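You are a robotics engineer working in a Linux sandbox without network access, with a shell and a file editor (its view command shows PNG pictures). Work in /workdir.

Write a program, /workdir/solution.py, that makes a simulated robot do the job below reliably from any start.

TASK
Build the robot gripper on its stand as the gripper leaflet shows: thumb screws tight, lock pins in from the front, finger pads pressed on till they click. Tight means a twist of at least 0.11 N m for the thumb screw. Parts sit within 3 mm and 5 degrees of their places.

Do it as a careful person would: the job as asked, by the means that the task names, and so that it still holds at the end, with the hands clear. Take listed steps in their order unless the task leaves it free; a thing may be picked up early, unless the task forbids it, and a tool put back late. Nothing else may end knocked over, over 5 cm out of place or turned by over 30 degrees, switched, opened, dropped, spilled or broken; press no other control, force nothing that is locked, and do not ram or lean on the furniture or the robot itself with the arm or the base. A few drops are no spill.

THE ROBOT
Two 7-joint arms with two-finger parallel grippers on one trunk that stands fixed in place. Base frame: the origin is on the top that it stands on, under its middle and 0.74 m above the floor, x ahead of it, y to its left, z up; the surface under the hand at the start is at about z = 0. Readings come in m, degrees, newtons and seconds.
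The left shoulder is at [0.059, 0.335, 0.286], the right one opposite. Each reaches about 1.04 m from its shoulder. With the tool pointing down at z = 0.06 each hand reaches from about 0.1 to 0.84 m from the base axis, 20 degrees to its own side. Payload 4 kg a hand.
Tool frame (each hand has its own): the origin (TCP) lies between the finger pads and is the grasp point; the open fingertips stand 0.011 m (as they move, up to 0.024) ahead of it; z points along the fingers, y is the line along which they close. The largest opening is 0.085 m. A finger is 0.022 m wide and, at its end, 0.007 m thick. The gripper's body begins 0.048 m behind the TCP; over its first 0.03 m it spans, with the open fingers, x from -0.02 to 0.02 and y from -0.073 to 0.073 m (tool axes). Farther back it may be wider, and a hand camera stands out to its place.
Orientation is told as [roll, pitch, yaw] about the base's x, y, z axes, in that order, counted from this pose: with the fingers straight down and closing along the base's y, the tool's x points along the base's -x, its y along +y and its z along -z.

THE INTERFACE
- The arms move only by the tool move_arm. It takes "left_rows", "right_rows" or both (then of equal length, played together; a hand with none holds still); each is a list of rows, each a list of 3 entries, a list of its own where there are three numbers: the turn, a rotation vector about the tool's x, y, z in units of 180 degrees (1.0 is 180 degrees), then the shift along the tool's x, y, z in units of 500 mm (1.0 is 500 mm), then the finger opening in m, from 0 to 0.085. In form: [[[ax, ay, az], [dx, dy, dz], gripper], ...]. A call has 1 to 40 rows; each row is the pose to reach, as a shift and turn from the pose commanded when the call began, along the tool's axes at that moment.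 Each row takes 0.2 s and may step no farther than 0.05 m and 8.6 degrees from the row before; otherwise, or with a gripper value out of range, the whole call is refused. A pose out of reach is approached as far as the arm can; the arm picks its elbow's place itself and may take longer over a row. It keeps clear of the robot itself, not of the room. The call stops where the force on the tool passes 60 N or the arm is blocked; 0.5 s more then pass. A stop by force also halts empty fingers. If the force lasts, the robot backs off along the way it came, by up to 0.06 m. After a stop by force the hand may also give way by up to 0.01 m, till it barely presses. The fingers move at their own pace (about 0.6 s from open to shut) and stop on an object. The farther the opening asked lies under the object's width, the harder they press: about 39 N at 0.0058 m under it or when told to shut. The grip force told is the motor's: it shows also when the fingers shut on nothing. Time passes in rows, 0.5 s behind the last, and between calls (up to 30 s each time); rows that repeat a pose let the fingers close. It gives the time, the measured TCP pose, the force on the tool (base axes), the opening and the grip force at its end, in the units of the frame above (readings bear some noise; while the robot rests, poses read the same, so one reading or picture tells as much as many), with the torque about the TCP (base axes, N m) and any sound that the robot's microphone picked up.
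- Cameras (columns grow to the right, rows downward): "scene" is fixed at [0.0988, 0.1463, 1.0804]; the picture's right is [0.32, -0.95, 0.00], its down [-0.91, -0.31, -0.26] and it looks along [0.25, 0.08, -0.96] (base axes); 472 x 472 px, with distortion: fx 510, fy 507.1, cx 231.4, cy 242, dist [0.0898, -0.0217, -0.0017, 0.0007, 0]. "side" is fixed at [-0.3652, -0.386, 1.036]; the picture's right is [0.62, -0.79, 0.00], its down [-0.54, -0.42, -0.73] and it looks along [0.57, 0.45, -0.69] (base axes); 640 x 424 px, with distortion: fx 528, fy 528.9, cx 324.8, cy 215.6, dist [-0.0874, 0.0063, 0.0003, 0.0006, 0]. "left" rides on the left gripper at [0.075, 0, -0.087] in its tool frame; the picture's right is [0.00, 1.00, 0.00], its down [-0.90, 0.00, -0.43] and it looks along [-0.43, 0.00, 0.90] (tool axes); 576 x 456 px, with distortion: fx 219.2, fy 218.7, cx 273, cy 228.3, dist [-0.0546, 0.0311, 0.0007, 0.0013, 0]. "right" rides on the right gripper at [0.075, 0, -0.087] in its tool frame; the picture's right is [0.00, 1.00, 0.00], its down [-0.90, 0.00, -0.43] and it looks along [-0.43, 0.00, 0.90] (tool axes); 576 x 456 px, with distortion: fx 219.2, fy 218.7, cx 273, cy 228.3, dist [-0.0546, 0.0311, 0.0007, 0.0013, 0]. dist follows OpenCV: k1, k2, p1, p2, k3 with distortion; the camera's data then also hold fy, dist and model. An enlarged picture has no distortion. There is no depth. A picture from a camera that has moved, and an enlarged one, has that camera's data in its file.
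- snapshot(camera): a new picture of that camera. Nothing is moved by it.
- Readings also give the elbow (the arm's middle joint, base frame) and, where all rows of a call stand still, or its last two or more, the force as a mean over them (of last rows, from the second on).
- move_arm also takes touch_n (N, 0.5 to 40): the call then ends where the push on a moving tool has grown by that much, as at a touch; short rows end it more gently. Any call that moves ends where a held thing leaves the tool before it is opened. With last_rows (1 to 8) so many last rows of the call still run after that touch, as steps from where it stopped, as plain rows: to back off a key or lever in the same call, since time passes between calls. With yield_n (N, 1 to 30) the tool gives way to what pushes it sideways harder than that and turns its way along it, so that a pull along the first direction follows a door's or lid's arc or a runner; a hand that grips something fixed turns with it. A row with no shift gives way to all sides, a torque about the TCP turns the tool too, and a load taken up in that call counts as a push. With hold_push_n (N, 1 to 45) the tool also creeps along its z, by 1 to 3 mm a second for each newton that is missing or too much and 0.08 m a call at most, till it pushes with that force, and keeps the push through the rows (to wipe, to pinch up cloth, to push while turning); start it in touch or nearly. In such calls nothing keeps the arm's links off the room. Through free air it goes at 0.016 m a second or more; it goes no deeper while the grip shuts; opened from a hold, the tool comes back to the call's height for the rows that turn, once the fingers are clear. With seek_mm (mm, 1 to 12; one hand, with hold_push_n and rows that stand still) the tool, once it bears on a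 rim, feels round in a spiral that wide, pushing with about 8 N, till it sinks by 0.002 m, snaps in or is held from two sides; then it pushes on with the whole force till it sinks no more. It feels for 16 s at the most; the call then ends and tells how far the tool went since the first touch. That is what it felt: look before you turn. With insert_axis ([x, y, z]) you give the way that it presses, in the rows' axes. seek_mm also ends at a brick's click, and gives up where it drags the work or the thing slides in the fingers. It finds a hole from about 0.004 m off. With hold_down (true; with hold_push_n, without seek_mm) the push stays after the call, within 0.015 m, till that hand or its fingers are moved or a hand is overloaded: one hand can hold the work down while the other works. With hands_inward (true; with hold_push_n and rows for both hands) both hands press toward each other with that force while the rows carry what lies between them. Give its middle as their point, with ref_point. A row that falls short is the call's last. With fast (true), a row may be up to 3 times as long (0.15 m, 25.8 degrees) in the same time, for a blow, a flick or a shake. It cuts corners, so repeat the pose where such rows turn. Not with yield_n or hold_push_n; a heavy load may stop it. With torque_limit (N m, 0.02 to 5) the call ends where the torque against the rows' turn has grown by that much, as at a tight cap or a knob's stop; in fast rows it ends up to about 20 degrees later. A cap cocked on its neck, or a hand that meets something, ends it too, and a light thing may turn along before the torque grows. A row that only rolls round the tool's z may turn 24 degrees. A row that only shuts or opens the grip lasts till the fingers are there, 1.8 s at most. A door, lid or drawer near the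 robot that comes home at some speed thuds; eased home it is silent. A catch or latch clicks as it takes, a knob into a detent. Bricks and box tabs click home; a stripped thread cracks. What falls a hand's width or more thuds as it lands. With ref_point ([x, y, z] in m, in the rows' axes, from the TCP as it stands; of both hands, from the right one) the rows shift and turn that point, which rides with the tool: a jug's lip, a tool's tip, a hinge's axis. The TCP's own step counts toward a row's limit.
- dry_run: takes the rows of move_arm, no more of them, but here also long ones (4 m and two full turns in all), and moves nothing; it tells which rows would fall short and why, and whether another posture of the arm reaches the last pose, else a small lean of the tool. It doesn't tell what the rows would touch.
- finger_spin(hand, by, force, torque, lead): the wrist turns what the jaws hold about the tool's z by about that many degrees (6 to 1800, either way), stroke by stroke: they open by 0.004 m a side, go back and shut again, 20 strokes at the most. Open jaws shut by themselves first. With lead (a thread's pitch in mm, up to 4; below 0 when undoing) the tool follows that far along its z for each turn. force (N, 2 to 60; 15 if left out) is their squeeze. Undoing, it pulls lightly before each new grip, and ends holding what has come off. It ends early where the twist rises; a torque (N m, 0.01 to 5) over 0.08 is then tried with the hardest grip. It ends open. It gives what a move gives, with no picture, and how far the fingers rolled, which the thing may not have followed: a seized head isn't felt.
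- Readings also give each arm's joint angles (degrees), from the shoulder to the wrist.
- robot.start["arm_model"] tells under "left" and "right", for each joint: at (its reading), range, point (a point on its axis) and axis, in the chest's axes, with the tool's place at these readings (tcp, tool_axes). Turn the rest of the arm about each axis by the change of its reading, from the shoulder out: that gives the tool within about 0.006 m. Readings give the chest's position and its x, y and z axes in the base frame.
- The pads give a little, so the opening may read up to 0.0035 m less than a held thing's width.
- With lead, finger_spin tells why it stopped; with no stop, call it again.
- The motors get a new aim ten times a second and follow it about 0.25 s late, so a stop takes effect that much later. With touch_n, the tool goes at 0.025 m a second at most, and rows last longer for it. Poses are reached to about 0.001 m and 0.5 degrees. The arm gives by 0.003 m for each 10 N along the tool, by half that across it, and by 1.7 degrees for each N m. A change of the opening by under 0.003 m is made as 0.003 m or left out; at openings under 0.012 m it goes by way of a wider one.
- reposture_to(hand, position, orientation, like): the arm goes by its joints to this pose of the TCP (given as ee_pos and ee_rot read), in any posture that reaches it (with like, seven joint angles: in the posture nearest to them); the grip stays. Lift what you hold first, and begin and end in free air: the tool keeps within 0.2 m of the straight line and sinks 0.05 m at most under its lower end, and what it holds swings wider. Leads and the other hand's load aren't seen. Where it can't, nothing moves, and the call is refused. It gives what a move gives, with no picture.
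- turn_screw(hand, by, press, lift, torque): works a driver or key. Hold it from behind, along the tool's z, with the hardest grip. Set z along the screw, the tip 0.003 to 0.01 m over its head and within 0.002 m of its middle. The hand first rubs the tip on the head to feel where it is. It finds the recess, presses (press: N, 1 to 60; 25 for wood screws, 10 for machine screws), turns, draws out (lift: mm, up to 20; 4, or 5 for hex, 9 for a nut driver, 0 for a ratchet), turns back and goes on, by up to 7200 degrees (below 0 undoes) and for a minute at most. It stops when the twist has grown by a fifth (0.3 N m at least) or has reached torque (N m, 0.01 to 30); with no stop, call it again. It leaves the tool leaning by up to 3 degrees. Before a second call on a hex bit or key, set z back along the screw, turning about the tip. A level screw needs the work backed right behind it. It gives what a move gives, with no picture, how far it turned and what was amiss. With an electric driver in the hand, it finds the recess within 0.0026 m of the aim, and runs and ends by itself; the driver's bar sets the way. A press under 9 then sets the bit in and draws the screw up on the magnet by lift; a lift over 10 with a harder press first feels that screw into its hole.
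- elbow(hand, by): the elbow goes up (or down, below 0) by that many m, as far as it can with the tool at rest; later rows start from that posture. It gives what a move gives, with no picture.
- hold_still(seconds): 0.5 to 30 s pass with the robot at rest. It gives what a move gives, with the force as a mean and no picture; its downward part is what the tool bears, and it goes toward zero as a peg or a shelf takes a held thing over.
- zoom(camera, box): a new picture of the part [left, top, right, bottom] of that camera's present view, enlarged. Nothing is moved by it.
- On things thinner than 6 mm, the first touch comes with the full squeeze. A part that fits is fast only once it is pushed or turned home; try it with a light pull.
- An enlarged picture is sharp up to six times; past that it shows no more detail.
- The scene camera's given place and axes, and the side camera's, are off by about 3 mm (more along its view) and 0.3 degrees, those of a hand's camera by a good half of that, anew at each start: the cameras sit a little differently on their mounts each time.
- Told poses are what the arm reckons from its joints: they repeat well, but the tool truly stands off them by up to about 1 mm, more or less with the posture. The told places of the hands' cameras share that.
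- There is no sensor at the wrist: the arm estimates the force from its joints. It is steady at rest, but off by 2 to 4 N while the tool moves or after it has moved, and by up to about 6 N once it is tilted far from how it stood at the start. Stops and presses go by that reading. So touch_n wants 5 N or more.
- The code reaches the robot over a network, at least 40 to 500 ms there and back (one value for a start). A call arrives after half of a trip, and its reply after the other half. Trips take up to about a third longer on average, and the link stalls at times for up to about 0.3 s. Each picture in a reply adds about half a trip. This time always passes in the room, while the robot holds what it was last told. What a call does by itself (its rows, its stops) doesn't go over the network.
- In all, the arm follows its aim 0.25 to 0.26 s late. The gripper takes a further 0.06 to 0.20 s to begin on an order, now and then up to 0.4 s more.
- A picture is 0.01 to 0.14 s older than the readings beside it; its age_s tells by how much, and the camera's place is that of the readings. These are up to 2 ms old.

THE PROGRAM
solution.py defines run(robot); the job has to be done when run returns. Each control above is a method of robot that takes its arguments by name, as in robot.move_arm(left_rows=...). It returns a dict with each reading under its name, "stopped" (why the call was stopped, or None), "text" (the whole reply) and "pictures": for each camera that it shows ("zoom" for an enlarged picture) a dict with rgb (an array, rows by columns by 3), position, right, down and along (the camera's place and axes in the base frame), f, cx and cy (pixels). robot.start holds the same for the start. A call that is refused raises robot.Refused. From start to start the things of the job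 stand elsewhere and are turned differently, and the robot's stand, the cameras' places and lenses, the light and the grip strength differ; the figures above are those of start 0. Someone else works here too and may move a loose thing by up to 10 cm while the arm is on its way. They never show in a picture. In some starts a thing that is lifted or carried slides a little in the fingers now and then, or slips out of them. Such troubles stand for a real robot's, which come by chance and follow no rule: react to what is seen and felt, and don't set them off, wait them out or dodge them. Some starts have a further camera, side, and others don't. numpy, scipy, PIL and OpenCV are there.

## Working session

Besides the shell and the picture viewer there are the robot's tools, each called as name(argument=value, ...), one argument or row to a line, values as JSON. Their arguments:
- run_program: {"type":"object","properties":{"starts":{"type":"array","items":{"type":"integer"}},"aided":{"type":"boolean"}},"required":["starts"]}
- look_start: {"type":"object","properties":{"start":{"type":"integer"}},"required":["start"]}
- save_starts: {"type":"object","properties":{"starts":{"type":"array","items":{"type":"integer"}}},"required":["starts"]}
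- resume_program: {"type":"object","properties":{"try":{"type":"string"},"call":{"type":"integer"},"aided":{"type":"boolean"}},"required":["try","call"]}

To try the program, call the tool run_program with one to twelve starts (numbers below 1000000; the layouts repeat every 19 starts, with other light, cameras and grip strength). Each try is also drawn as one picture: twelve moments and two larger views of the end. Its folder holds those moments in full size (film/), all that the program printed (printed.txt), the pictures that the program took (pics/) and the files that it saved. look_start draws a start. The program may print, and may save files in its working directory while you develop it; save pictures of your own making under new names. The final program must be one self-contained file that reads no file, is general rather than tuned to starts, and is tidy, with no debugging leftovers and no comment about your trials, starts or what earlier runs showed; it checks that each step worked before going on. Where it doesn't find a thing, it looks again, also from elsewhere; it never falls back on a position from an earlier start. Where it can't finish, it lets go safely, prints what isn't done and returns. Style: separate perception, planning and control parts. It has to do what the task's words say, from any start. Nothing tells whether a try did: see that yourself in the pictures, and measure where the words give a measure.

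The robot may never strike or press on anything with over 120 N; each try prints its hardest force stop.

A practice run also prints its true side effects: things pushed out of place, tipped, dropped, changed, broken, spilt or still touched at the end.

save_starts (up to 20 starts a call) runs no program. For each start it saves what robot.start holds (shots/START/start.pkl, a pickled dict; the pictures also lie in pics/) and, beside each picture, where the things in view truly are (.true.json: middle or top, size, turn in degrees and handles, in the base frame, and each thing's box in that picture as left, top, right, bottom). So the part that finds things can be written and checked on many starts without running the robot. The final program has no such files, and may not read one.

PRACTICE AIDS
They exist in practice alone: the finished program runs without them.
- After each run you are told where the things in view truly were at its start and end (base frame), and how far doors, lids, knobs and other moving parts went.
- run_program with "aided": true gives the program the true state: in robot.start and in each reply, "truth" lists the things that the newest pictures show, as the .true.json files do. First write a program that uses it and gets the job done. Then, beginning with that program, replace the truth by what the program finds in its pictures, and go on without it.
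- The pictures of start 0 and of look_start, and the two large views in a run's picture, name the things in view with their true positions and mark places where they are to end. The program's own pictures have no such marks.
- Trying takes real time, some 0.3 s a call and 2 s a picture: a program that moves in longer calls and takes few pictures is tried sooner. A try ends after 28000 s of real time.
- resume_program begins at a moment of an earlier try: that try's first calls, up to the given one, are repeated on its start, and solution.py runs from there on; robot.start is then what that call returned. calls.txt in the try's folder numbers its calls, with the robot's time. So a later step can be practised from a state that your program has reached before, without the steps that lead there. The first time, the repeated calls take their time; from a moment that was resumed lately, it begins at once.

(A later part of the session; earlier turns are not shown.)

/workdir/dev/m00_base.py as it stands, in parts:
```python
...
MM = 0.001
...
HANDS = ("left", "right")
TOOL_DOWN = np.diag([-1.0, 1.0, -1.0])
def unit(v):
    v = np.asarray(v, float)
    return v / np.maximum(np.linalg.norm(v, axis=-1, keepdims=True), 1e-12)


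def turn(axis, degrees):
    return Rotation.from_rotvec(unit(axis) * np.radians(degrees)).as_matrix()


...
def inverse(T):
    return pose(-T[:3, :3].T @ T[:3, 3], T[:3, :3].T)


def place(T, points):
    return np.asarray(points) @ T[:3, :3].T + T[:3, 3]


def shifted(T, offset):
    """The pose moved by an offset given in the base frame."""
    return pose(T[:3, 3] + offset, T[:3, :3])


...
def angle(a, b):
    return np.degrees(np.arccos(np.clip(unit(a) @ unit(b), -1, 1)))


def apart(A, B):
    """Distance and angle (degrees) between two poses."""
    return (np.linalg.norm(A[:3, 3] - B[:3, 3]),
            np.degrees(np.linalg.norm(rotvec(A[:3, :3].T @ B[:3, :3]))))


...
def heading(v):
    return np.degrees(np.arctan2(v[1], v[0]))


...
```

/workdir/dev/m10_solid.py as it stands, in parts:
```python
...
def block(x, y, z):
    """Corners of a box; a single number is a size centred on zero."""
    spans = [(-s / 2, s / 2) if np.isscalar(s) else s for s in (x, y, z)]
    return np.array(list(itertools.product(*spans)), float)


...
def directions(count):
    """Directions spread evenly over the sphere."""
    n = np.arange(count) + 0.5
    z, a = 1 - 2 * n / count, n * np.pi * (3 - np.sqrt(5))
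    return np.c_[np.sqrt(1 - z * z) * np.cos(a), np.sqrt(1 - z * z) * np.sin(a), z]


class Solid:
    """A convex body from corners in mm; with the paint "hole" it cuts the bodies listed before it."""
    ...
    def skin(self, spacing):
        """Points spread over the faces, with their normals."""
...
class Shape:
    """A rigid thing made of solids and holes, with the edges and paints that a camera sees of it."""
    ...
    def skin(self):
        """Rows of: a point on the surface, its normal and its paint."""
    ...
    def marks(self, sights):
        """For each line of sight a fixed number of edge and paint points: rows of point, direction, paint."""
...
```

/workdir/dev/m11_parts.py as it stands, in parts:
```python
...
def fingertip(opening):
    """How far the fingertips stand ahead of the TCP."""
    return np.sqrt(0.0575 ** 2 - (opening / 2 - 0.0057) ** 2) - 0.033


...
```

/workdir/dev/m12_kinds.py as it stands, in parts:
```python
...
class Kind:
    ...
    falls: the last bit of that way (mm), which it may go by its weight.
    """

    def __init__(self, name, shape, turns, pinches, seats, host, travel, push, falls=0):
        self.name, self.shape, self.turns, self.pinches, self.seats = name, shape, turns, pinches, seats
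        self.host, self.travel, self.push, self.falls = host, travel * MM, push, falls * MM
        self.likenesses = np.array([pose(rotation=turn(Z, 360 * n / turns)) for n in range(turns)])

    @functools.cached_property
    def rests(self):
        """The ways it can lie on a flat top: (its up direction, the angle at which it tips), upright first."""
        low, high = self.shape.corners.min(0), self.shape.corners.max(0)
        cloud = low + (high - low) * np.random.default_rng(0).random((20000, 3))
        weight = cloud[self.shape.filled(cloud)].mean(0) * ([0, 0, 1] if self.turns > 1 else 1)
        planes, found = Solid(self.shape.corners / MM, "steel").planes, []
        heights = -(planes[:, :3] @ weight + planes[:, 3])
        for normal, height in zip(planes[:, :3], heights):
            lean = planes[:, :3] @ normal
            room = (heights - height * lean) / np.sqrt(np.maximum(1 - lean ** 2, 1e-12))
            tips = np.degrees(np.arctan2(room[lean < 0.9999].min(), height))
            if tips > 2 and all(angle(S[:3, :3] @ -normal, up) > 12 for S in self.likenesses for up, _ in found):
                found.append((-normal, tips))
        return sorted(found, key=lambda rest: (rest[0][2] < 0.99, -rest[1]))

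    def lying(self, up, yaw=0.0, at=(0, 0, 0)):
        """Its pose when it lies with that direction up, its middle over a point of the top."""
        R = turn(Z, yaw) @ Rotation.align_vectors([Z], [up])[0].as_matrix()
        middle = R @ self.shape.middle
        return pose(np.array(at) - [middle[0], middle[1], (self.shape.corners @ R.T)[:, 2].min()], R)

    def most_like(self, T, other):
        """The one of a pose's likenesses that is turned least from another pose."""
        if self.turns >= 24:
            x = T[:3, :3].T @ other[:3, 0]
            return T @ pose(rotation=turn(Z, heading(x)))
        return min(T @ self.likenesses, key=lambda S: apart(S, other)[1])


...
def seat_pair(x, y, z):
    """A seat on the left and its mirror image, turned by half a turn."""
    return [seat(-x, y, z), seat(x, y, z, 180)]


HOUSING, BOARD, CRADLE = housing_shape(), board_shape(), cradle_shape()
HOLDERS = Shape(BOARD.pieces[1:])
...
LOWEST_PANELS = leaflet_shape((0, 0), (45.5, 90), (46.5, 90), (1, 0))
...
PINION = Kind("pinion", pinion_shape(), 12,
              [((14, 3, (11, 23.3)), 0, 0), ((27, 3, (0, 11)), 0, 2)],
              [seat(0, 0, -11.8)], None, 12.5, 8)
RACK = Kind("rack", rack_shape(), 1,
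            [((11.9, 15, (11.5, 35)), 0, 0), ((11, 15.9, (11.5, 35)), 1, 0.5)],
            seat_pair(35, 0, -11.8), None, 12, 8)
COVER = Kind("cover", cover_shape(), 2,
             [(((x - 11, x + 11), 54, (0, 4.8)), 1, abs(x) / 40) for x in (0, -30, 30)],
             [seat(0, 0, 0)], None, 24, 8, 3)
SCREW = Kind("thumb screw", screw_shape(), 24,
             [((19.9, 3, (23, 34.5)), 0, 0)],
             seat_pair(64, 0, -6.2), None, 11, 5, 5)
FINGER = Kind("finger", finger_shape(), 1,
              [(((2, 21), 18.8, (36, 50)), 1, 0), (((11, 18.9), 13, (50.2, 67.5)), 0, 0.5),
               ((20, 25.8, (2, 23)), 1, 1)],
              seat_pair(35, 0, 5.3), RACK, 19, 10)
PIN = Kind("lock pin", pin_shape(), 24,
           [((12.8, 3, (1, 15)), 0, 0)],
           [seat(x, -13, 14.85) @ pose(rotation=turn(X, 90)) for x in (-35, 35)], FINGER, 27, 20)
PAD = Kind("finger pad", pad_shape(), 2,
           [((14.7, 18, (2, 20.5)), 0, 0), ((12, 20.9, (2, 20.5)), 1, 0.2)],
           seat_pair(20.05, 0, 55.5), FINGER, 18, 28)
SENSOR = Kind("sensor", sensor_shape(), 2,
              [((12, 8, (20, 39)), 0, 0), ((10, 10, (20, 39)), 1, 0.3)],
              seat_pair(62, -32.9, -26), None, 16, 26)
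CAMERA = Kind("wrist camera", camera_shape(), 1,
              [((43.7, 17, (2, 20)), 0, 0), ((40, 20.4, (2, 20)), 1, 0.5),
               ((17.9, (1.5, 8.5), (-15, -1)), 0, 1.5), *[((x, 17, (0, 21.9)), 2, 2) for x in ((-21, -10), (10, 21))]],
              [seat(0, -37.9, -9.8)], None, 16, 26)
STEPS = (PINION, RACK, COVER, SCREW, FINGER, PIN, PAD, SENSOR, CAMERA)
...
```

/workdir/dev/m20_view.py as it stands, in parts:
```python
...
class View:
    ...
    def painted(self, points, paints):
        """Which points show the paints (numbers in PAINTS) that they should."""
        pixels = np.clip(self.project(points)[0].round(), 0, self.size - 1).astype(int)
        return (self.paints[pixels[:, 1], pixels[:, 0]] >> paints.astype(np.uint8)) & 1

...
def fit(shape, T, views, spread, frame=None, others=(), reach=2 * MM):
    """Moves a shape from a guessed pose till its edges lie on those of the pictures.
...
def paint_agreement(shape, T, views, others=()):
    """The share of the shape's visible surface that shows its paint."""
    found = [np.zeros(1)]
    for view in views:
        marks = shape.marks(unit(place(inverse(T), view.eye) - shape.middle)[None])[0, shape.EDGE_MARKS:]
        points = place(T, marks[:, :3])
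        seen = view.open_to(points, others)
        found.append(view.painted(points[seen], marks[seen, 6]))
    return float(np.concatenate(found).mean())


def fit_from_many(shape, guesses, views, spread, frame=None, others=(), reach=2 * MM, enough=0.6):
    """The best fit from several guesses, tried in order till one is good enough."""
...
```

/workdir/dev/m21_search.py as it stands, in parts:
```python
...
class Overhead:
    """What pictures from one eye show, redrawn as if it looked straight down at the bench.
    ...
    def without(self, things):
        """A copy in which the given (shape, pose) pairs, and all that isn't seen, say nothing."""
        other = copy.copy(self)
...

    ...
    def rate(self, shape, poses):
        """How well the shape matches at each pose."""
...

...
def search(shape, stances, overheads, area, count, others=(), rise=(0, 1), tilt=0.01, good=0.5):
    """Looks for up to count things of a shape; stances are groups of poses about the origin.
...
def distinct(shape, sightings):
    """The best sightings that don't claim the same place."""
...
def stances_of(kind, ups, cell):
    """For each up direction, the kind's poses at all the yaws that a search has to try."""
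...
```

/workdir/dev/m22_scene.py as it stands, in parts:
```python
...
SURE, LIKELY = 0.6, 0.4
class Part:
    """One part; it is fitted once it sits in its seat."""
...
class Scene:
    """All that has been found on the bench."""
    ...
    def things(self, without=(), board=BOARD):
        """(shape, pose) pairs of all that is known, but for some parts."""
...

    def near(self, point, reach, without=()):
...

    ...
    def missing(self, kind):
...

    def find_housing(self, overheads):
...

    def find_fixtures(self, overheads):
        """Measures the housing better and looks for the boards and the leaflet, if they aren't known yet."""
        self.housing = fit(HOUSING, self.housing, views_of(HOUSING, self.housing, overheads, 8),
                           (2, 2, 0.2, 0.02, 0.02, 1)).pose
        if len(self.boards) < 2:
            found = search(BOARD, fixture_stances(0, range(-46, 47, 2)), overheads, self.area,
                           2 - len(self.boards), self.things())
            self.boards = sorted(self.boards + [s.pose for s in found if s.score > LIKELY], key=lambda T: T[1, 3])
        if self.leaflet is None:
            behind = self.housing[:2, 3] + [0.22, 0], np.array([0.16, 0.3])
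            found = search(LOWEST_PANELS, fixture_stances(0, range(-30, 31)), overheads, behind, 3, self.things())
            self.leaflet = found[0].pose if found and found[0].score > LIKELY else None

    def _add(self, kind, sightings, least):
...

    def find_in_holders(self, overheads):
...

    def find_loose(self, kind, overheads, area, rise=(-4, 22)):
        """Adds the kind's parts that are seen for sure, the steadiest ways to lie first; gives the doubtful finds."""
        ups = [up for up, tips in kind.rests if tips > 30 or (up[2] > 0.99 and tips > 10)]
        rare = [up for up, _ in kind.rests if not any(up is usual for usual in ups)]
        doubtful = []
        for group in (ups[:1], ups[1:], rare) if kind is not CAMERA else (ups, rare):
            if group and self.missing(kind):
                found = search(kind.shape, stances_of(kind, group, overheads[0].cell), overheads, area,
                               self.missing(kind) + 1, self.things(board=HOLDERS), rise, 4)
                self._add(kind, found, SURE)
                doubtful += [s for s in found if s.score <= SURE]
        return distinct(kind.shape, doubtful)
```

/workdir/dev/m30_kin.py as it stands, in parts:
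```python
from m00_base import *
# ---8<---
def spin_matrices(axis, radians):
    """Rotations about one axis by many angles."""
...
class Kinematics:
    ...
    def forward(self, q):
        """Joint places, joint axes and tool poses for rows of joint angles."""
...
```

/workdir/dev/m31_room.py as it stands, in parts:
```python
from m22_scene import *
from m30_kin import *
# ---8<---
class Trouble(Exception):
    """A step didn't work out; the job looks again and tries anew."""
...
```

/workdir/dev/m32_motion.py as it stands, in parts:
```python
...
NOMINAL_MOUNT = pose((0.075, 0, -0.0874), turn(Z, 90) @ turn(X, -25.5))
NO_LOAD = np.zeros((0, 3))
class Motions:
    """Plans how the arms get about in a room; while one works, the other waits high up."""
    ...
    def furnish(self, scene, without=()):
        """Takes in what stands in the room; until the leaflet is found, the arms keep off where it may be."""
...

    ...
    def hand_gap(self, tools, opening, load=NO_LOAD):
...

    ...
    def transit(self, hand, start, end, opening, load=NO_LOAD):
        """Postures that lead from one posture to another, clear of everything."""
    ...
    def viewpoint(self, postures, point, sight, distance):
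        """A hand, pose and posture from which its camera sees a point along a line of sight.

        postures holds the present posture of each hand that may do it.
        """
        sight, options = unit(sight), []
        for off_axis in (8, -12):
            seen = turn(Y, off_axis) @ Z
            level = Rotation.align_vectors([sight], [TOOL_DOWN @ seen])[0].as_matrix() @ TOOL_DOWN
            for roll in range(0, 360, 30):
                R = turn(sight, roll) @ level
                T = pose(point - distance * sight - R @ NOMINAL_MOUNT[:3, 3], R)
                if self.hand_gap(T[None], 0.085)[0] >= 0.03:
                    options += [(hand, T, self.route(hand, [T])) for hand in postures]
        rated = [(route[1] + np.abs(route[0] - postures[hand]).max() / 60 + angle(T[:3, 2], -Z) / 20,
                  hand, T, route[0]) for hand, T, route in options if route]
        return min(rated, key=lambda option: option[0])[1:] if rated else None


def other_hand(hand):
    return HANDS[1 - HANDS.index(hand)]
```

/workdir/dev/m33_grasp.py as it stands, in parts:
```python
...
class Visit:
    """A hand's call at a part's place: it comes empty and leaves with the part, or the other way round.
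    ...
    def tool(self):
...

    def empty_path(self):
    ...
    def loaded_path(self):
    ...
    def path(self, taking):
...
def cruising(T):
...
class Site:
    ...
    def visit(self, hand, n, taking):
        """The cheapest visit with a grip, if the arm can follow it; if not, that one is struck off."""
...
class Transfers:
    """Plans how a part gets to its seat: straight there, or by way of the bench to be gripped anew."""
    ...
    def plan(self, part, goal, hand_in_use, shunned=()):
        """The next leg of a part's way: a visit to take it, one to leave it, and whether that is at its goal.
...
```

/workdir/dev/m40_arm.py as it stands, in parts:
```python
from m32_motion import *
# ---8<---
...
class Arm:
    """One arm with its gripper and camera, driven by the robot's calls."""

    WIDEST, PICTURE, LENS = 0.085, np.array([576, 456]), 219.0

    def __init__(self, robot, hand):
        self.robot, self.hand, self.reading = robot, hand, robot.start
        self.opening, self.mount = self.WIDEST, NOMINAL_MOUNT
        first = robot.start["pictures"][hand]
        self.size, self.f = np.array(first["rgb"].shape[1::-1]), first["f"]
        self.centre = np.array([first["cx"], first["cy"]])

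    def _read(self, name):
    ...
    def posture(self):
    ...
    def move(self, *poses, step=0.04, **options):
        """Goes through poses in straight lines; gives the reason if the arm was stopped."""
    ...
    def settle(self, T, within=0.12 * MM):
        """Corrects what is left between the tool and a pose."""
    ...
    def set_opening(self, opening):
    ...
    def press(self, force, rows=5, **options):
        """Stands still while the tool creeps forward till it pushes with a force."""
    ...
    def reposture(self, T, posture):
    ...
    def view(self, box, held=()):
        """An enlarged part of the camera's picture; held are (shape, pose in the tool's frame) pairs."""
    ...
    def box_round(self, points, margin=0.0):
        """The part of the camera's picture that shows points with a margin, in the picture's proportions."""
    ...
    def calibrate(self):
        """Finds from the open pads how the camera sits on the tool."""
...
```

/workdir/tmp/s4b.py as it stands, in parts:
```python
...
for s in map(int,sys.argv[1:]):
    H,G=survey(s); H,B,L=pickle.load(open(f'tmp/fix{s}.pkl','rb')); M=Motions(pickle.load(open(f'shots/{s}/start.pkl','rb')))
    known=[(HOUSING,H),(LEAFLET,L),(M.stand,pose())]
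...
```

View /workdir/tmp/a.png

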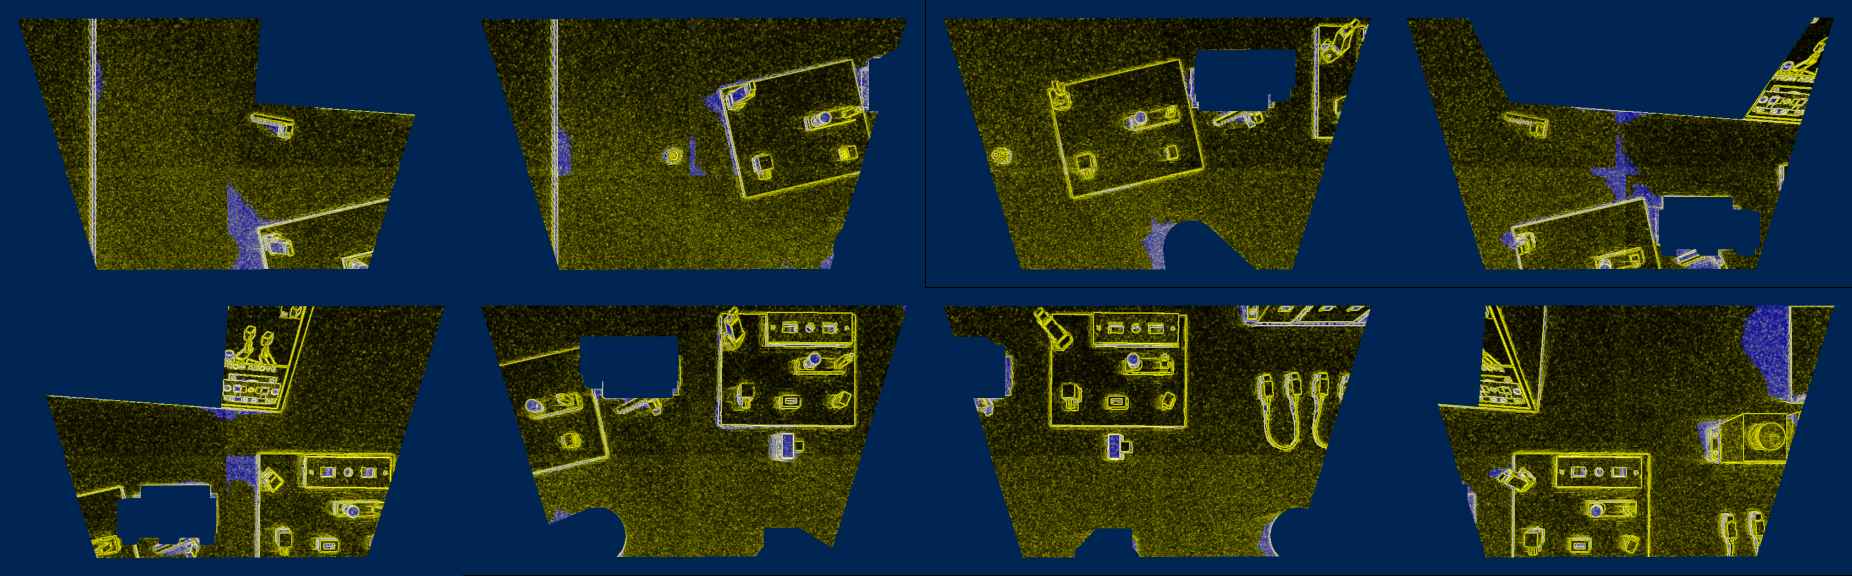

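```bash
cd /workdir; sed -i "s/H,B,L=pickle.load(open(f'tmp\/fix{s}.pkl','rb'))/H,L,B,_=pickle.load(open(f'tmp\/scene{s}.pkl','rb'))/" tmp/s4b.py; rm tmp/a.png; python tmp/s4b.py 10 13 | sed 's/np.float64//g;s/array//g'
```

```text
10 [0.188 0.439 0.449] [0.27, 0.25, 0.39, 0.36, 0.36]
10 [0.187 0.2   0.449] [0.23, 0.24, 0.35, 0.3, 0.34]
[((0.46), (0.4708923434663912), 0.8367346938775511, ([-2.465,  0.629, -2.279]), ([0.315, 0.063, 0.947]))]
13 [0.19  0.35  0.449] [0.17, 0.1, 0.15, 0.13, 0.15]
13 [0.188 0.112 0.452] [0.55, 0.43, 0.32, 0.33, 0.31]
[((0.47), (0.7876379976073505), 0.4489795918367347, ([ 0.633,  1.259, -2.491]), ([-0.016, -0.04 ,  0.999]))]
```

View /workdir/tmp/a.png

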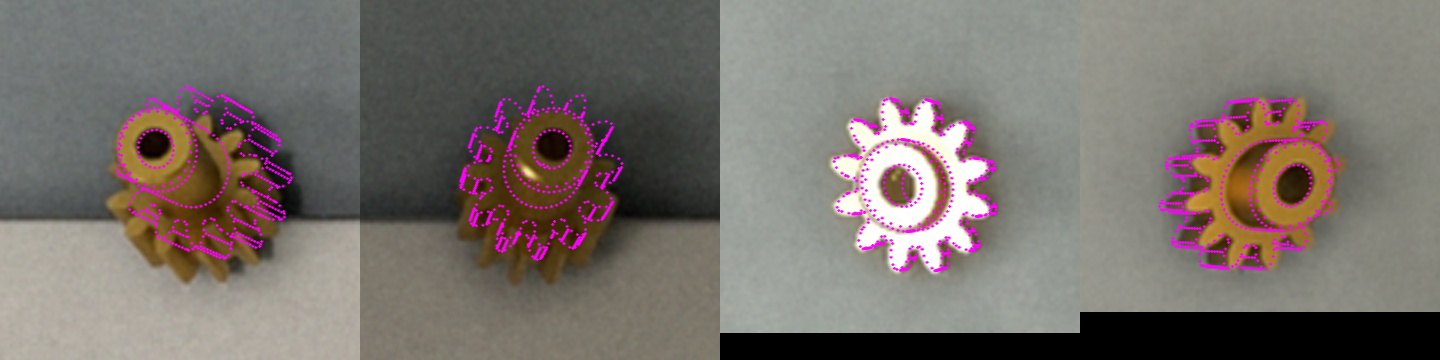

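```bash
cd /workdir; python - <<'EOF'
def sub(f,a,b,n=1):
    s=open(f).read(); assert a in s,(f,a); open(f,'w').write(s.replace(a,b))
sub('dev/m20_view.py','''    """The share of the shape's visible surface that shows its paint."""
    found = [np.zeros(1)]
''','''    """The share of the shape's visible surface that shows its paint; glare in one picture counts less."""
    shares = []
''')
sub('dev/m20_view.py','''        found.append(view.painted(points[seen], marks[seen, 6]))
    return float(np.concatenate(found).mean())
''','''        if seen.any():
            shares.append((view.painted(points[seen], marks[seen, 6]).mean() + 1e-3) * np.ones(seen.sum()))
    shares = np.concatenate(shares or [[0.0]])
    return float(np.percentile(shares, 75))
''')
sub('dev/m32_motion.py','''        sight, options = unit(sight), []
        for off_axis in (8, -12):
            seen = turn(Y, off_axis) @ Z
            level = Rotation.align_vectors([sight], [TOOL_DOWN @ seen])[0].as_matrix() @ TOOL_DOWN
            for roll in range(0, 360, 30):
                R = turn(sight, roll) @ level
                T = pose(point - distance * sight - R @ NOMINAL_MOUNT[:3, 3], R)
                if self.hand_gap(T[None], 0.085)[0] >= 0.03:
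                    options += [(hand, T, self.route(hand, [T])) for hand in postures]
''','''        sight, options = unit(sight), []
        level = Rotation.align_vectors([sight], [TOOL_DOWN @ turn(Y, -8) @ Z])[0].as_matrix() @ TOOL_DOWN
        for roll in range(0, 360, 30):
            R = turn(sight, roll) @ level
            T = pose(point - distance * sight - R @ NOMINAL_MOUNT[:3, 3], R)
            if self.hand_gap(T[None], 0.085)[0] >= 0.03:
                options += [(hand, T, self.route(hand, [T])) for hand in postures]
''')
sub('dev/m32_motion.py','''

def other_hand(hand):''','''
    def station(self, hands, spot, yaw):
        """A hand, pose and posture from which its camera overlooks the bench about a spot."""
        for height, flip, hand in itertools.product((0.45, 0.39), (0, 180), hands):
            R = turn(Z, yaw + flip) @ TOOL_DOWN
            T = pose(np.r_[spot, height] + 0.055 * R[:, 0] - R @ NOMINAL_MOUNT[:3, 3], R)
            route = self.route(hand, [T]) if self.hand_gap(T[None], 0.085)[0] >= 0.02 else None
            if route:
                return hand, T, route[0]
        return None


def other_hand(hand):''')
sub('dev/m22_scene.py','''behind, 3, self.things())
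            self.leaflet = found[0].pose if found and found[0].score > LIKELY else None
''','''behind, 1, self.things())
            if found and found[0].score > 0.3:
                slides = np.array([found[0].pose @ pose(x * X) for x in np.arange(-0.2, 0.2, 0.002)])
                self.leaflet = slides[np.argmax(sum(o.without([]).rate(LOWEST_PANELS, slides) for o in overheads))]
''')
s=open('dev/m22_scene.py').read(); a=s.index('    def find_loose')
s=s[:a]+'''    def find_loose(self, kind, overheads, area, rounds=2, rise=(-4, 22), least=SURE):
        """Adds the kind's parts that are seen for sure and gives the doubtful finds.

        The first round tries the usual ways to lie, the second all steady ones, the third any way.
        """
        doubtful = []
        for ups in kind.ways_to_lie[:rounds]:
            if ups and self.missing(kind):
                found = search(kind.shape, stances_of(kind, ups, overheads[0].cell), overheads, area,
                               self.missing(kind) + 1, self.things(board=HOLDERS), rise, 5)
                self._add(kind, found, SURE)
                doubtful += found
        self._add(kind, doubtful, least)
        return [s for s in distinct(kind.shape, doubtful) if all(s.pose is not part.pose for part in self.parts)]

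    def measure(self, shape, T, views, spread, without=(), reach=2 * MM):
        """Fits a thing anew, with all else that is known hiding it."""
        others = [(s, P) for s, P in self.near(place(T, shape.middle), shape.radius + 0.08, without) if P is not T]
        return fit(shape, T, views, spread, None, others, reach)

    def remeasure(self, part, views, reach=2.5 * MM):
        """Corrects a loose part's pose from close pictures; false if they don't show it there."""
        kind = part.kind
        found = self.measure(kind.shape, part.pose, views, (2, 2, 1, 2, 2, 4), [part], reach)
        level = kind.levelled(found.pose)
        if level is not None:
            flat = self.measure(kind.shape, level, views, (2, 2, 1, 0.05, 0.05, 4), [part], 1 * MM)
            found = flat if flat.score > found.score - 0.04 else found
        if found.score > 0.45:
            part.pose = found.pose
        return found.score > 0.45


def held_pose(kind, expected, views, tool, others=()):
    """A part's pose in the tool's frame, from pictures of it in the fingers and the pose that is expected.

    Gives that pose and whether the part has slid; None if it isn't seen.
    """
    frame = tool @ pose((0, 0, 0.012))
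    firm = fit(kind.shape, tool @ expected, views, (0.5, 0.15, 0.4, 0.25, 0.5, 0.25), frame, others, 0.8 * MM)
    slid = fit(kind.shape, tool @ expected, views, (4, 0.3, 4, 1, 10, 1), frame, others, 3 * MM)
    if max(firm.score, slid.score) < 0.5:
        pivot = pose((0, 0, 0.012))
        guesses = [tool @ pose((x * MM, 0, z * MM)) @ pivot @ pose(rotation=turn(Y, a)) @ inverse(pivot) @ expected
                   for a in (0, 12, -12, 25, -25) for x, z in ((0, 4), (4, 0), (-4, 0), (0, -4), (0, 9), (0, 0))]
        slid = fit_from_many(kind.shape, [slid.pose, *guesses], views, (4, 0.3, 4, 1, 10, 1), frame, others, 3 * MM, 0.65)
    found = slid if slid.score > firm.score + 0.05 else firm
    return (inverse(tool) @ found.pose, found is slid) if found.score > 0.35 else None
'''
open('dev/m22_scene.py','w').write(s)
sub('dev/m12_kinds.py','''    def lying(self''','''    @functools.cached_property
    def ways_to_lie(self):
        """Up directions in three groups: the usual ones, the other steady ones, and all the rest."""
        usual = [up for up, tips in self.rests
                 if self.turns > 2 or tips > 0.9 * max(t for _, t in self.rests) or (up[2] > 0.99 and tips > 10)]
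        ups = [*usual, *[up for up, _ in self.rests if all(up is not other for other in usual)]]
        for up in directions(70):
            if all(angle(S[:3, :3] @ up, other) > 14 for S in self.likenesses for other in ups):
                ups.append(up)
        return usual, ups[len(usual):len(self.rests)], ups[len(self.rests):]

    def levelled(self, T):
        """The pose turned to lie exactly in one of the steady ways, if it nearly does."""
        ups = [T[:3, :3] @ S[:3, :3] @ up for up, _ in self.rests for S in self.likenesses]
        up, middle = max(ups, key=lambda v: v[2]), place(T, self.shape.middle)
        spin = Rotation.align_vectors([Z], [up])[0].as_matrix()
        return pose(middle + spin @ (T[:3, 3] - middle), spin @ T[:3, :3]) if angle(up, Z) < 4 else None

    def lying(self''')
sub('dev/m12_kinds.py','seat_pair(64, 0, -6.2), None,','seat_pair(64, 0, -6.2), COVER,')
sub('dev/m40_arm.py','from m32_motion import *','from m33_grasp import *')
sub('dev/m40_arm.py','''    WIDEST, PICTURE, LENS = 0.085, np.array([576, 456]), 219.0
''','''    WIDEST = 0.085
''')
EOF
cat > dev/m41_hands.py <<'EOF'
from m40_arm import *
# ---8<---
class Lost(Trouble):
    """A part isn't where it was thought to be."""


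class Workshop:
    """Both arms at the bench: getting about, and looking for things."""

    SURVEY = [(0.135, 0.38), (-0.115, 0.38), (-0.115, 0.14), (0.135, 0.14),
              (0.135, -0.1), (-0.115, -0.1), (-0.115, -0.34), (0.135, -0.34)]
    TILES = [(117 + 152 * i, 10 + 120 * j, 277 + 152 * i, 136 + 120 * j) for i in (0, 1) for j in (0, 1)]

    def __init__(self, robot):
        self.arms = {hand: Arm(robot, hand) for hand in HANDS}
        self.motions = Motions(robot.start)
        self.scene = Scene(self.motions.stand)
        self.in_use = HANDS[0]

    def travel(self, arm, posture, T=None, load=NO_LOAD):
        stages = self.motions.transit(arm.hand, arm.posture, posture, arm.width, load)
        for q, through in zip(stages, self.motions.arms[arm.hand].forward(stages)[2]):
            arm.reposture(through if T is None or q is not stages[-1] else T, q)

    def park(self, arm):
        waiting = np.r_[Motions.WAITING[:6], np.clip(arm.posture[6], -150, 150)]
        if np.abs(waiting - arm.posture).max() > 8:
            self.travel(arm, waiting)

    def bring(self, hand, T, posture, load=NO_LOAD):
        """Takes a hand to a pose, once the other is out of the way."""
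        self.park(self.arms[other_hand(hand)])
        self.travel(self.arms[hand], posture, T, load)
        self.in_use = hand
        return self.arms[hand]

    def find_stand(self):
        """Looks for the housing from where the hands are, then from higher up and to both sides."""
        for arm in self.arms.values():
            arm.calibrate()
        for yaw in (0, 25, -50):
            overheads = []
            for arm in self.arms.values():
                if yaw:
                    arm.move(pose(arm.pose[:3, 3] + 0.04 * Z, turn(Z, yaw) @ arm.pose[:3, :3]))
                overheads.append(Overhead([arm.view((x, 20, x + 300, 257)) for x in (0, 276)], 2 * MM))
            self.scene.find_housing(overheads)
            if self.scene.housing is not None:
                return
        raise Trouble("the housing on its stand isn't found")

    def survey(self, yaw=0):
        """Pictures of the whole workplace from above, in groups that share an eye."""
        self.motions.furnish(self.scene)
        groups = []
        for offset in self.SURVEY:
            station = self.motions.station(HANDS if offset[1] > 0 else HANDS[::-1],
                                           self.scene.housing[:2, 3] + offset, yaw)
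            if station:
                arm = self.bring(*station)
                arm.set_opening(Arm.WIDEST)
                groups.append([arm.view(tile) for tile in self.TILES])
        return groups

    def look_round(self, point, radius, count=2, first=0):
        """Overheads of a place from several sides."""
        self.motions.furnish(self.scene)
        toward = heading(point - [0.05, 0, 0])
        rim = point + radius * np.array([X, Y, -X, -Y])
        sights = [turn(Z, toward + first + yaw) @ [np.sin(lean), 0, -np.cos(lean)]
                  for lean in (0.35, 0.15) for yaw in (50, -70, 170, -10, 110, -130)]
        overheads = []
        for sight in sights:
            found = self.motions.viewpoint({hand: arm.posture for hand, arm in self.arms.items()},
                                           point, sight, max(0.26, 2.4 * radius))
            if found:
                arm = self.bring(*found)
                arm.set_opening(Arm.WIDEST)
                overheads.append(Overhead([arm.view(arm.box_round(rim, 0.01))], MM))
            if len(overheads) == count:
                break
        return overheads

    def find_near(self, kind, point, radius, first=0):
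        """Looks closely for missing parts of a kind about a point."""
        overheads = self.look_round(np.r_[point[:2], 0.02], radius + kind.shape.radius, 2, first)
        if overheads:
            rounds = 3 if radius < 0.05 else 2
            return self.scene.find_loose(kind, overheads, (point[:2], np.full(2, radius)), rounds, least=0.52)
        return []

    def follow_up(self, kind, doubtful):
        for lead in doubtful[:3]:
            if self.scene.missing(kind) and lead.score > 0.22:
                self.find_near(kind, place(lead.pose, kind.shape.middle), 0.025)

    def take_stock(self, yaw=0):
        """Surveys the bench and looks for all that is still missing."""
        groups = self.survey(yaw)
        self.scene.find_fixtures([Overhead(views, 3 * MM) for views in groups])
        overheads = [Overhead(views, MM) for views in groups]
        self.scene.find_in_holders(overheads)
        doubtful = {kind: self.scene.find_loose(kind, overheads, self.scene.area)
                    for kind in (COVER, PAD, SENSOR, PIN, PINION, CAMERA, FINGER, RACK, SCREW)}
        for kind, leads in doubtful.items():
            self.follow_up(kind, leads)

    def find_again(self, part):
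        """Forgets where a part was and looks for it: there, then all about, then on the whole bench."""
        kind, point = part.kind, part.middle
        self.scene.parts.remove(part)
        self.follow_up(kind, self.find_near(kind, point, 0.12))
        if self.scene.missing(kind):
            self.take_stock(180)
EOF
cat > dev/m42_handle.py <<'EOF'
from m41_hands import *
# ---8<---
class Handling:
    """One part's trip in one hand: taking it, carrying it, and laying it down or putting it in."""

    def __init__(self, shop, part, hand):
        self.shop, self.scene, self.part, self.kind = shop, shop.scene, part, part.kind
        self.arm, self.held, self.width = shop.arms[hand], None, None

    def _view(self, T, shape=None, margin=0.004):
        """A picture of a shape (by default the part's) at a pose."""
        carrying = [(self.kind.shape, self.held)] if shape is not None and self.held is not None else []
        corners = place(T, (shape or self.kind.shape).corners)
        return self.arm.view(self.arm.box_round(corners, margin), carrying)

    def take(self, visit):
        arm, part = self.arm, self.part
        self.shop.bring(visit.hand, visit.empty_path()[1], visit.posture)
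        arm.set_opening(visit.opening)
        likeness, planned, views = inverse(part.pose) @ visit.part_pose, part.pose, []

        def look():
            views.append(self._view(part.pose, margin=0.008))
            if not self.scene.remeasure(part, views):
                raise Lost(f"the {self.kind.name} isn't where it was")
            visit.part_pose = part.pose @ likeness

        if views_open(arm, part):
            look()
        arm.move(visit.empty_path()[0])
        look()
        distance, degrees = apart(planned, part.pose)
        if distance > 0.006 or degrees > 12:
            raise Trouble(f"the {self.kind.name} lies otherwise than planned for")
        arm.move(visit.tool @ pose((0, 0, -0.03)))
        if arm.move(visit.tool, step=0.004, touch_n=8):
            raise Trouble(f"the fingers met something on their way to the {self.kind.name}")
        look()
        arm.settle(visit.tool, 0.4 * MM)
        arm.set_opening(0)
        self.width = arm.width
        if not -0.004 < self.width - visit.width < 0.002:
            raise Trouble(f"the fingers didn't close on the {self.kind.name} as planned")
        self.held = centred(inverse(arm.pose) @ part.pose @ likeness, visit.grip, visit.width)
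        for offset in visit.way:
            if arm.move(shifted(visit.tool, offset), step=0.006, touch_n=25):
                raise Trouble(f"the {self.kind.name} doesn't come free")
        self.check_hold()
        arm.move(visit.loaded_path()[-1])

    def check_hold(self, others=()):
        """Makes sure that the part is still in the fingers, and measures how it sits there."""
        self.part.pose = self.arm.pose @ self.held
        found = None
        if self.arm.width > self.width - 0.004:
            found = held_pose(self.kind, self.held, [self._view(self.part.pose, margin=0.006)], self.arm.pose, others)
        if found is None:
            self.held = None
            raise Lost(f"the {self.kind.name} has slipped out of the fingers")
        self.held, slid = found
        return slid

    def carry(self, visit):
        load = place(self.held, self.kind.shape.skin[::10, :3])
        self.shop.motions.furnish(self.scene, [self.part])
        self.shop.bring(visit.hand, visit.loaded_path()[-1], visit.posture, load)
        self.check_hold()

    def tool_for(self, T):
        """The pose of the tool that brings the part to a pose."""
        return T @ inverse(self.held)

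    def release(self, visit):
        """Opens the fingers and draws them back; gives pictures of the part as it is left."""
        self.part.pose, self.held = self.arm.pose @ self.held, None
        self.arm.set_opening(visit.opening)
        views = [self._view(self.part.pose)]
        back = self.arm.pose @ pose((0, 0, -Visit.BACK))
        self.arm.move(self.arm.pose @ pose((0, 0, -0.02)), step=0.01)
        self.arm.move(back)
        views.append(self._view(self.part.pose, margin=0.008))
        self.arm.move(cruising(back))
        return views

    def lay_down(self, visit):
        self.carry(visit)
        self.arm.move(shifted(self.tool_for(visit.part_pose), 0.012 * Z))
        self.check_hold()
        self.arm.move(shifted(self.tool_for(visit.part_pose), -0.002 * Z), step=0.0012, touch_n=5)
        if not self.scene.remeasure(self.part, self.release(visit), 4 * MM):
            raise Lost(f"the {self.kind.name} didn't stay where it was laid")

    def line_up(self, visit, seat):
        """Brings the part just before its seat, measuring both; gives the seat's pose."""
        kind, arm, views = self.kind, self.arm, []
        likeness = inverse(seat.pose) @ visit.part_pose @ pose((0, 0, -kind.falls))
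        for distance in (None, kind.travel + 0.006, kind.travel + 0.003):
            if distance:
                arm.move(self.tool_for(seat.pose @ likeness @ pose((0, 0, distance))))
                self.check_hold(self.scene.near(seat.pose[:3, 3], 0.05, [self.part]))
            if len(views) < 2:
                views.append(self._view(*seat.host_in_view()))
                seat.measure(views, self.part)
        return seat.pose @ likeness

    def short_of(self, goal):
        """How far the part still is from a pose, along the way in."""
        return float((self.arm.pose @ self.held)[:3, 3] - goal[:3, 3]) @ goal[:3, 2] if False else \
            float(((self.arm.pose @ self.held)[:3, 3] - goal[:3, 3]) @ goal[:3, 2])

    def put_in(self, visit, seat):
        kind, arm = self.kind, self.arm
        self.carry(visit)
        goal = self.line_up(visit, seat)
        arm.settle(self.tool_for(goal @ pose((0, 0, kind.travel + 0.002))))
        inward = (arm.pose[:3, :3].T @ -goal[:3, 2]).tolist()
        arm.move(self.tool_for(goal @ pose((0, 0, -0.001))), step=0.0015, touch_n=6)
        note("touch", self.short_of(goal), inverse(goal) @ arm.pose @ self.held)
        if self.short_of(goal) > kind.falls + 0.0015 or kind.push > 12:
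            arm.press(kind.push, seek_mm=2, insert_axis=inward)
            note("seek", self.short_of(goal), inverse(goal) @ arm.pose @ self.held)
        views = self.release(visit)
        found = self.scene.measure(kind.shape, self.part.pose, views, (1, 1, 2, 1, 1, 2), [self.part])
        self.part.pose = found.pose
        note("left", found.score, inverse(goal) @ found.pose)


def note(*words):
    pass


def views_open(arm, part):
    """Whether the hand's camera has most of a part in sight, past the hand itself."""
    camera = arm.pose @ arm.mount
    seen = place(inverse(camera) @ part.pose, part.kind.shape.middle)
    return abs(seen[0]) < seen[2] and -0.85 * seen[2] < seen[1] < 0.1 * seen[2]


def centred(held, grip, width):
    """A part's pose in the tool's frame once the pads have closed on it and squared it up."""
    pivot = np.array([0, 0, fingertip(width) - 0.006])
    spin = Rotation.align_vectors([Y], [held[:3, :3] @ grip[:3, 1]])[0].as_matrix()
    T = pose(pivot + spin @ (held[:3, 3] - pivot), spin @ held[:3, :3])
    return shifted(T, -Y * (T @ grip)[1, 3])


class Seat:
    """Where a part belongs, as seen from the thing that receives it."""

    def __init__(self, scene, kind, number):
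        self.scene, self.kind, self.host = scene, kind, None
        self.offset = kind.seats[number]
        if kind.host:
            host_seat = min(kind.host.seats, key=lambda T: apart(T, self.offset)[0])
            self.host = min((part for part in scene.parts if part.kind is kind.host),
                            key=lambda part: apart(part.pose, scene.housing @ host_seat)[0])
            self.host.pose = kind.host.most_like(self.host.pose, scene.housing @ host_seat)
            self.offset = inverse(host_seat) @ self.offset

    @property
    def pose(self):
        return (self.host.pose if self.host else self.scene.housing) @ self.offset

    def host_in_view(self):
        """The pose and shape of what has to be in a picture for the seat to be measured."""
        return self.pose, Shape([Solid(block(60, 60, (-10, 30)), "steel")])

    def measure(self, views, carried_part):
        shape, T = (self.host.kind.shape, self.host.pose) if self.host else (HOUSING, self.scene.housing)
        spread = (1, 1, 0.6, 0.5, 0.5, 1) if self.host else (1, 1, 0.6, 0.1, 0.1, 0.3)
        found = self.scene.measure(shape, T, views, spread, [carried_part], 1.5 * MM)
        if found.edges > 0.4 and self.host:
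            self.host.pose = found.pose
        elif found.edges > 0.4:
            self.scene.housing = found.pose
EOF
cat > dev/m50_job.py <<'EOF'
from m42_handle import *
# ---8<---
# ============================================================================
# The job
# ============================================================================


class Job:
    """The leaflet's steps, one part after the other."""

    def __init__(self, robot):
        self.shop = Workshop(robot)
        self.scene = self.shop.scene
        self.transfers = Transfers(self.shop.motions, self.scene)
        self.done = []

    def prepare(self):
        self.shop.find_stand()
        self.shop.take_stock()

    def fit_part(self, kind, number):
        seat = Seat(self.scene, kind, number)
        for _ in range(4):
            part = min((part for part in self.scene.parts if part.kind is kind and not part.fitted),
                       key=lambda part: np.linalg.norm(part.middle - seat.pose[:3, 3]))
            taking, leaving, last = self.transfers.plan(part, seat.pose, self.shop.in_use)
            handling = Handling(self.shop, part, taking.hand)
            handling.take(taking)
            if last:
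                handling.put_in(leaving, seat)
                part.fitted = True
                return
            handling.lay_down(leaving)

    def build(self):
        for kind in STEPS:
            for number in range(len(kind.seats)):
                if (kind.name, number) not in self.done:
                    self.fit_part(kind, number)
                    self.done.append((kind.name, number))


def run(robot):
    job = Job(robot)
    job.prepare()
    job.build()
EOF
cat > dev/build.py <<'EOF'
import glob,sys
def build():
    out=''
    for f in sorted(glob.glob('/workdir/dev/m[0-9][0-9]_*.py')):
        s=open(f).read()
        out+=(s.split('# ---8<---\n')[1] if '# ---8<---' in s else s).rstrip('\n')+'\n\n\n'
    return out.rstrip('\n')+'\n'
if __name__=='__main__':
    open(sys.argv[1] if len(sys.argv)>1 else '/workdir/dev/built.py','w').write(build())
EOF
python - <<'EOF'
s=open('/workdir/dev/m30_kin.py').read()
s=s.replace('from m00_base import *\n# ---8<---\n','from m22_scene import *\n# ---8<---\n# '+'='*76+'\n# Planning\n# '+'='*76+'\n\n\n')
open('/workdir/dev/m30_kin.py','w').write(s)
s=open('/workdir/dev/m42_handle.py').read()
s=s.replace('''float((self.arm.pose @ self.held)[:3, 3] - goal[:3, 3]) @ goal[:3, 2] if False else \\
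            float(''','float(')
open('/workdir/dev/m42_handle.py','w').write(s)
EOF
cat > tmp/p1.py <<'EOF'
import os; os.environ['OPENBLAS_NUM_THREADS']='1'
import sys,time,pickle; sys.path.insert(0,'/workdir/dev')
from m50_job import *
clock=time.process_time
for k in STEPS:
    t=clock(); g=grips_of(k); print(k.name,len(g.costs),round(clock()-t,1),[len(u) for u in k.ways_to_lie],end='; ')
print()
def desc(v): return f"{angle(v.tool[:3,2],-Z):.0f}"
for s in map(int,sys.argv[1:]):
    d=pickle.load(open(f'shots/{s}/start.pkl','rb')); M=Motions(d); sc=Scene(M.stand)
    sc.housing,sc.leaflet,sc.boards,P=pickle.load(open(f'tmp/scene{s}.pkl','rb')); sc.parts=[Part(STEPS[k],T) for k,T in P]
    for p in sc.parts:
        L=p.kind.levelled(p.pose)
        if L is not None: p.pose=L
    for k in STEPS:
        while sc.missing(k): sc.parts.append(Part(k,k.lying(Z,0,(0.2,0.1,0))))
    tr=Transfers(M,sc); hand='left'; out=f'L{s}'; t0=clock()
    for k in STEPS:
        for n in range(len(k.seats)):
            seat=Seat(sc,k,n); part=min((p for p in sc.parts if p.kind is k and not p.fitted),key=lambda p:np.linalg.norm(p.middle-seat.pose[:3,3])); out+=f' | {k.name[-6:]}'; t=clock()
            try:
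                for _ in range(5):
                    a,b,last=tr.plan(part,seat.pose,hand); hand=a.hand; out+=f' {hand[0]}{a.width*1000:.0f}:{desc(a)}>{desc(b)}'+('s' if len(a.way)>1 else '')
                    M.furnish(sc,[part]); M.transit(hand,a.posture,b.posture,a.width)
                    if last: break
                    part.pose=b.part_pose
            except Trouble as e: out+=' FAIL '+str(e)[:12]
            part.pose=seat.pose; part.fitted=True
            if clock()-t>6: out+=f'({clock()-t:.0f}s)'
    print(out,f'{clock()-t0:.0f}s',flush=True)
EOF
timeout 550 python tmp/p1.py 0 4
```

```text
pinion 662 1.2 [5, 0, 9]; rack 1464 2.7 [1, 5, 64]; cover 2036 2.2 [2, 1, 36]; thumb screw 558 0.9 [4, 0, 8]; finger 4514 5.5 [3, 2, 65]; lock pin 654 0.6 [3, 0, 10]; finger pad 2448 2.7 [2, 2, 35]; sensor 2078 1.6 [2, 2, 35]; wrist camera 6108 9.7 [2, 5, 63]; 
L0 | pinion l14:0>0(12s) | rack r12:10>15 | rack l12:0>0 | cover l54:0>0 |  screw l20:15>15(20s) |  screw l20:0>0(14s) | finger l19:0>0(8s) | finger l19:0>0 | ck pin r13:15>15 | ck pin l13:15>0 | er pad r21:15>15(7s) | er pad r15:0>0 | sensor l12:0>0 | sensor l12:0>0 | camera l18:30>60 l44:45>45 l44:0>0 l44:0>0 l44:0>0(16s) 109s
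L4 | pinion l14:0>0 | rack l16:15>15 | rack l12:0>0 | cover l54:0>0 |  screw r20:49>45(7s) |  screw r20:0>0(12s) | finger l19:0>0 | finger l19:0>0 | ck pin r13:15>15 | ck pin l13:0>15 | er pad l15:15>15 | er pad l15:0>0 | sensor l12:0>0 l12:0>0 l12:0>0 l12:0>0 l12:0>0(13s) | sensor r12:0>0 | camera FAIL no way found(7s) 67s
```

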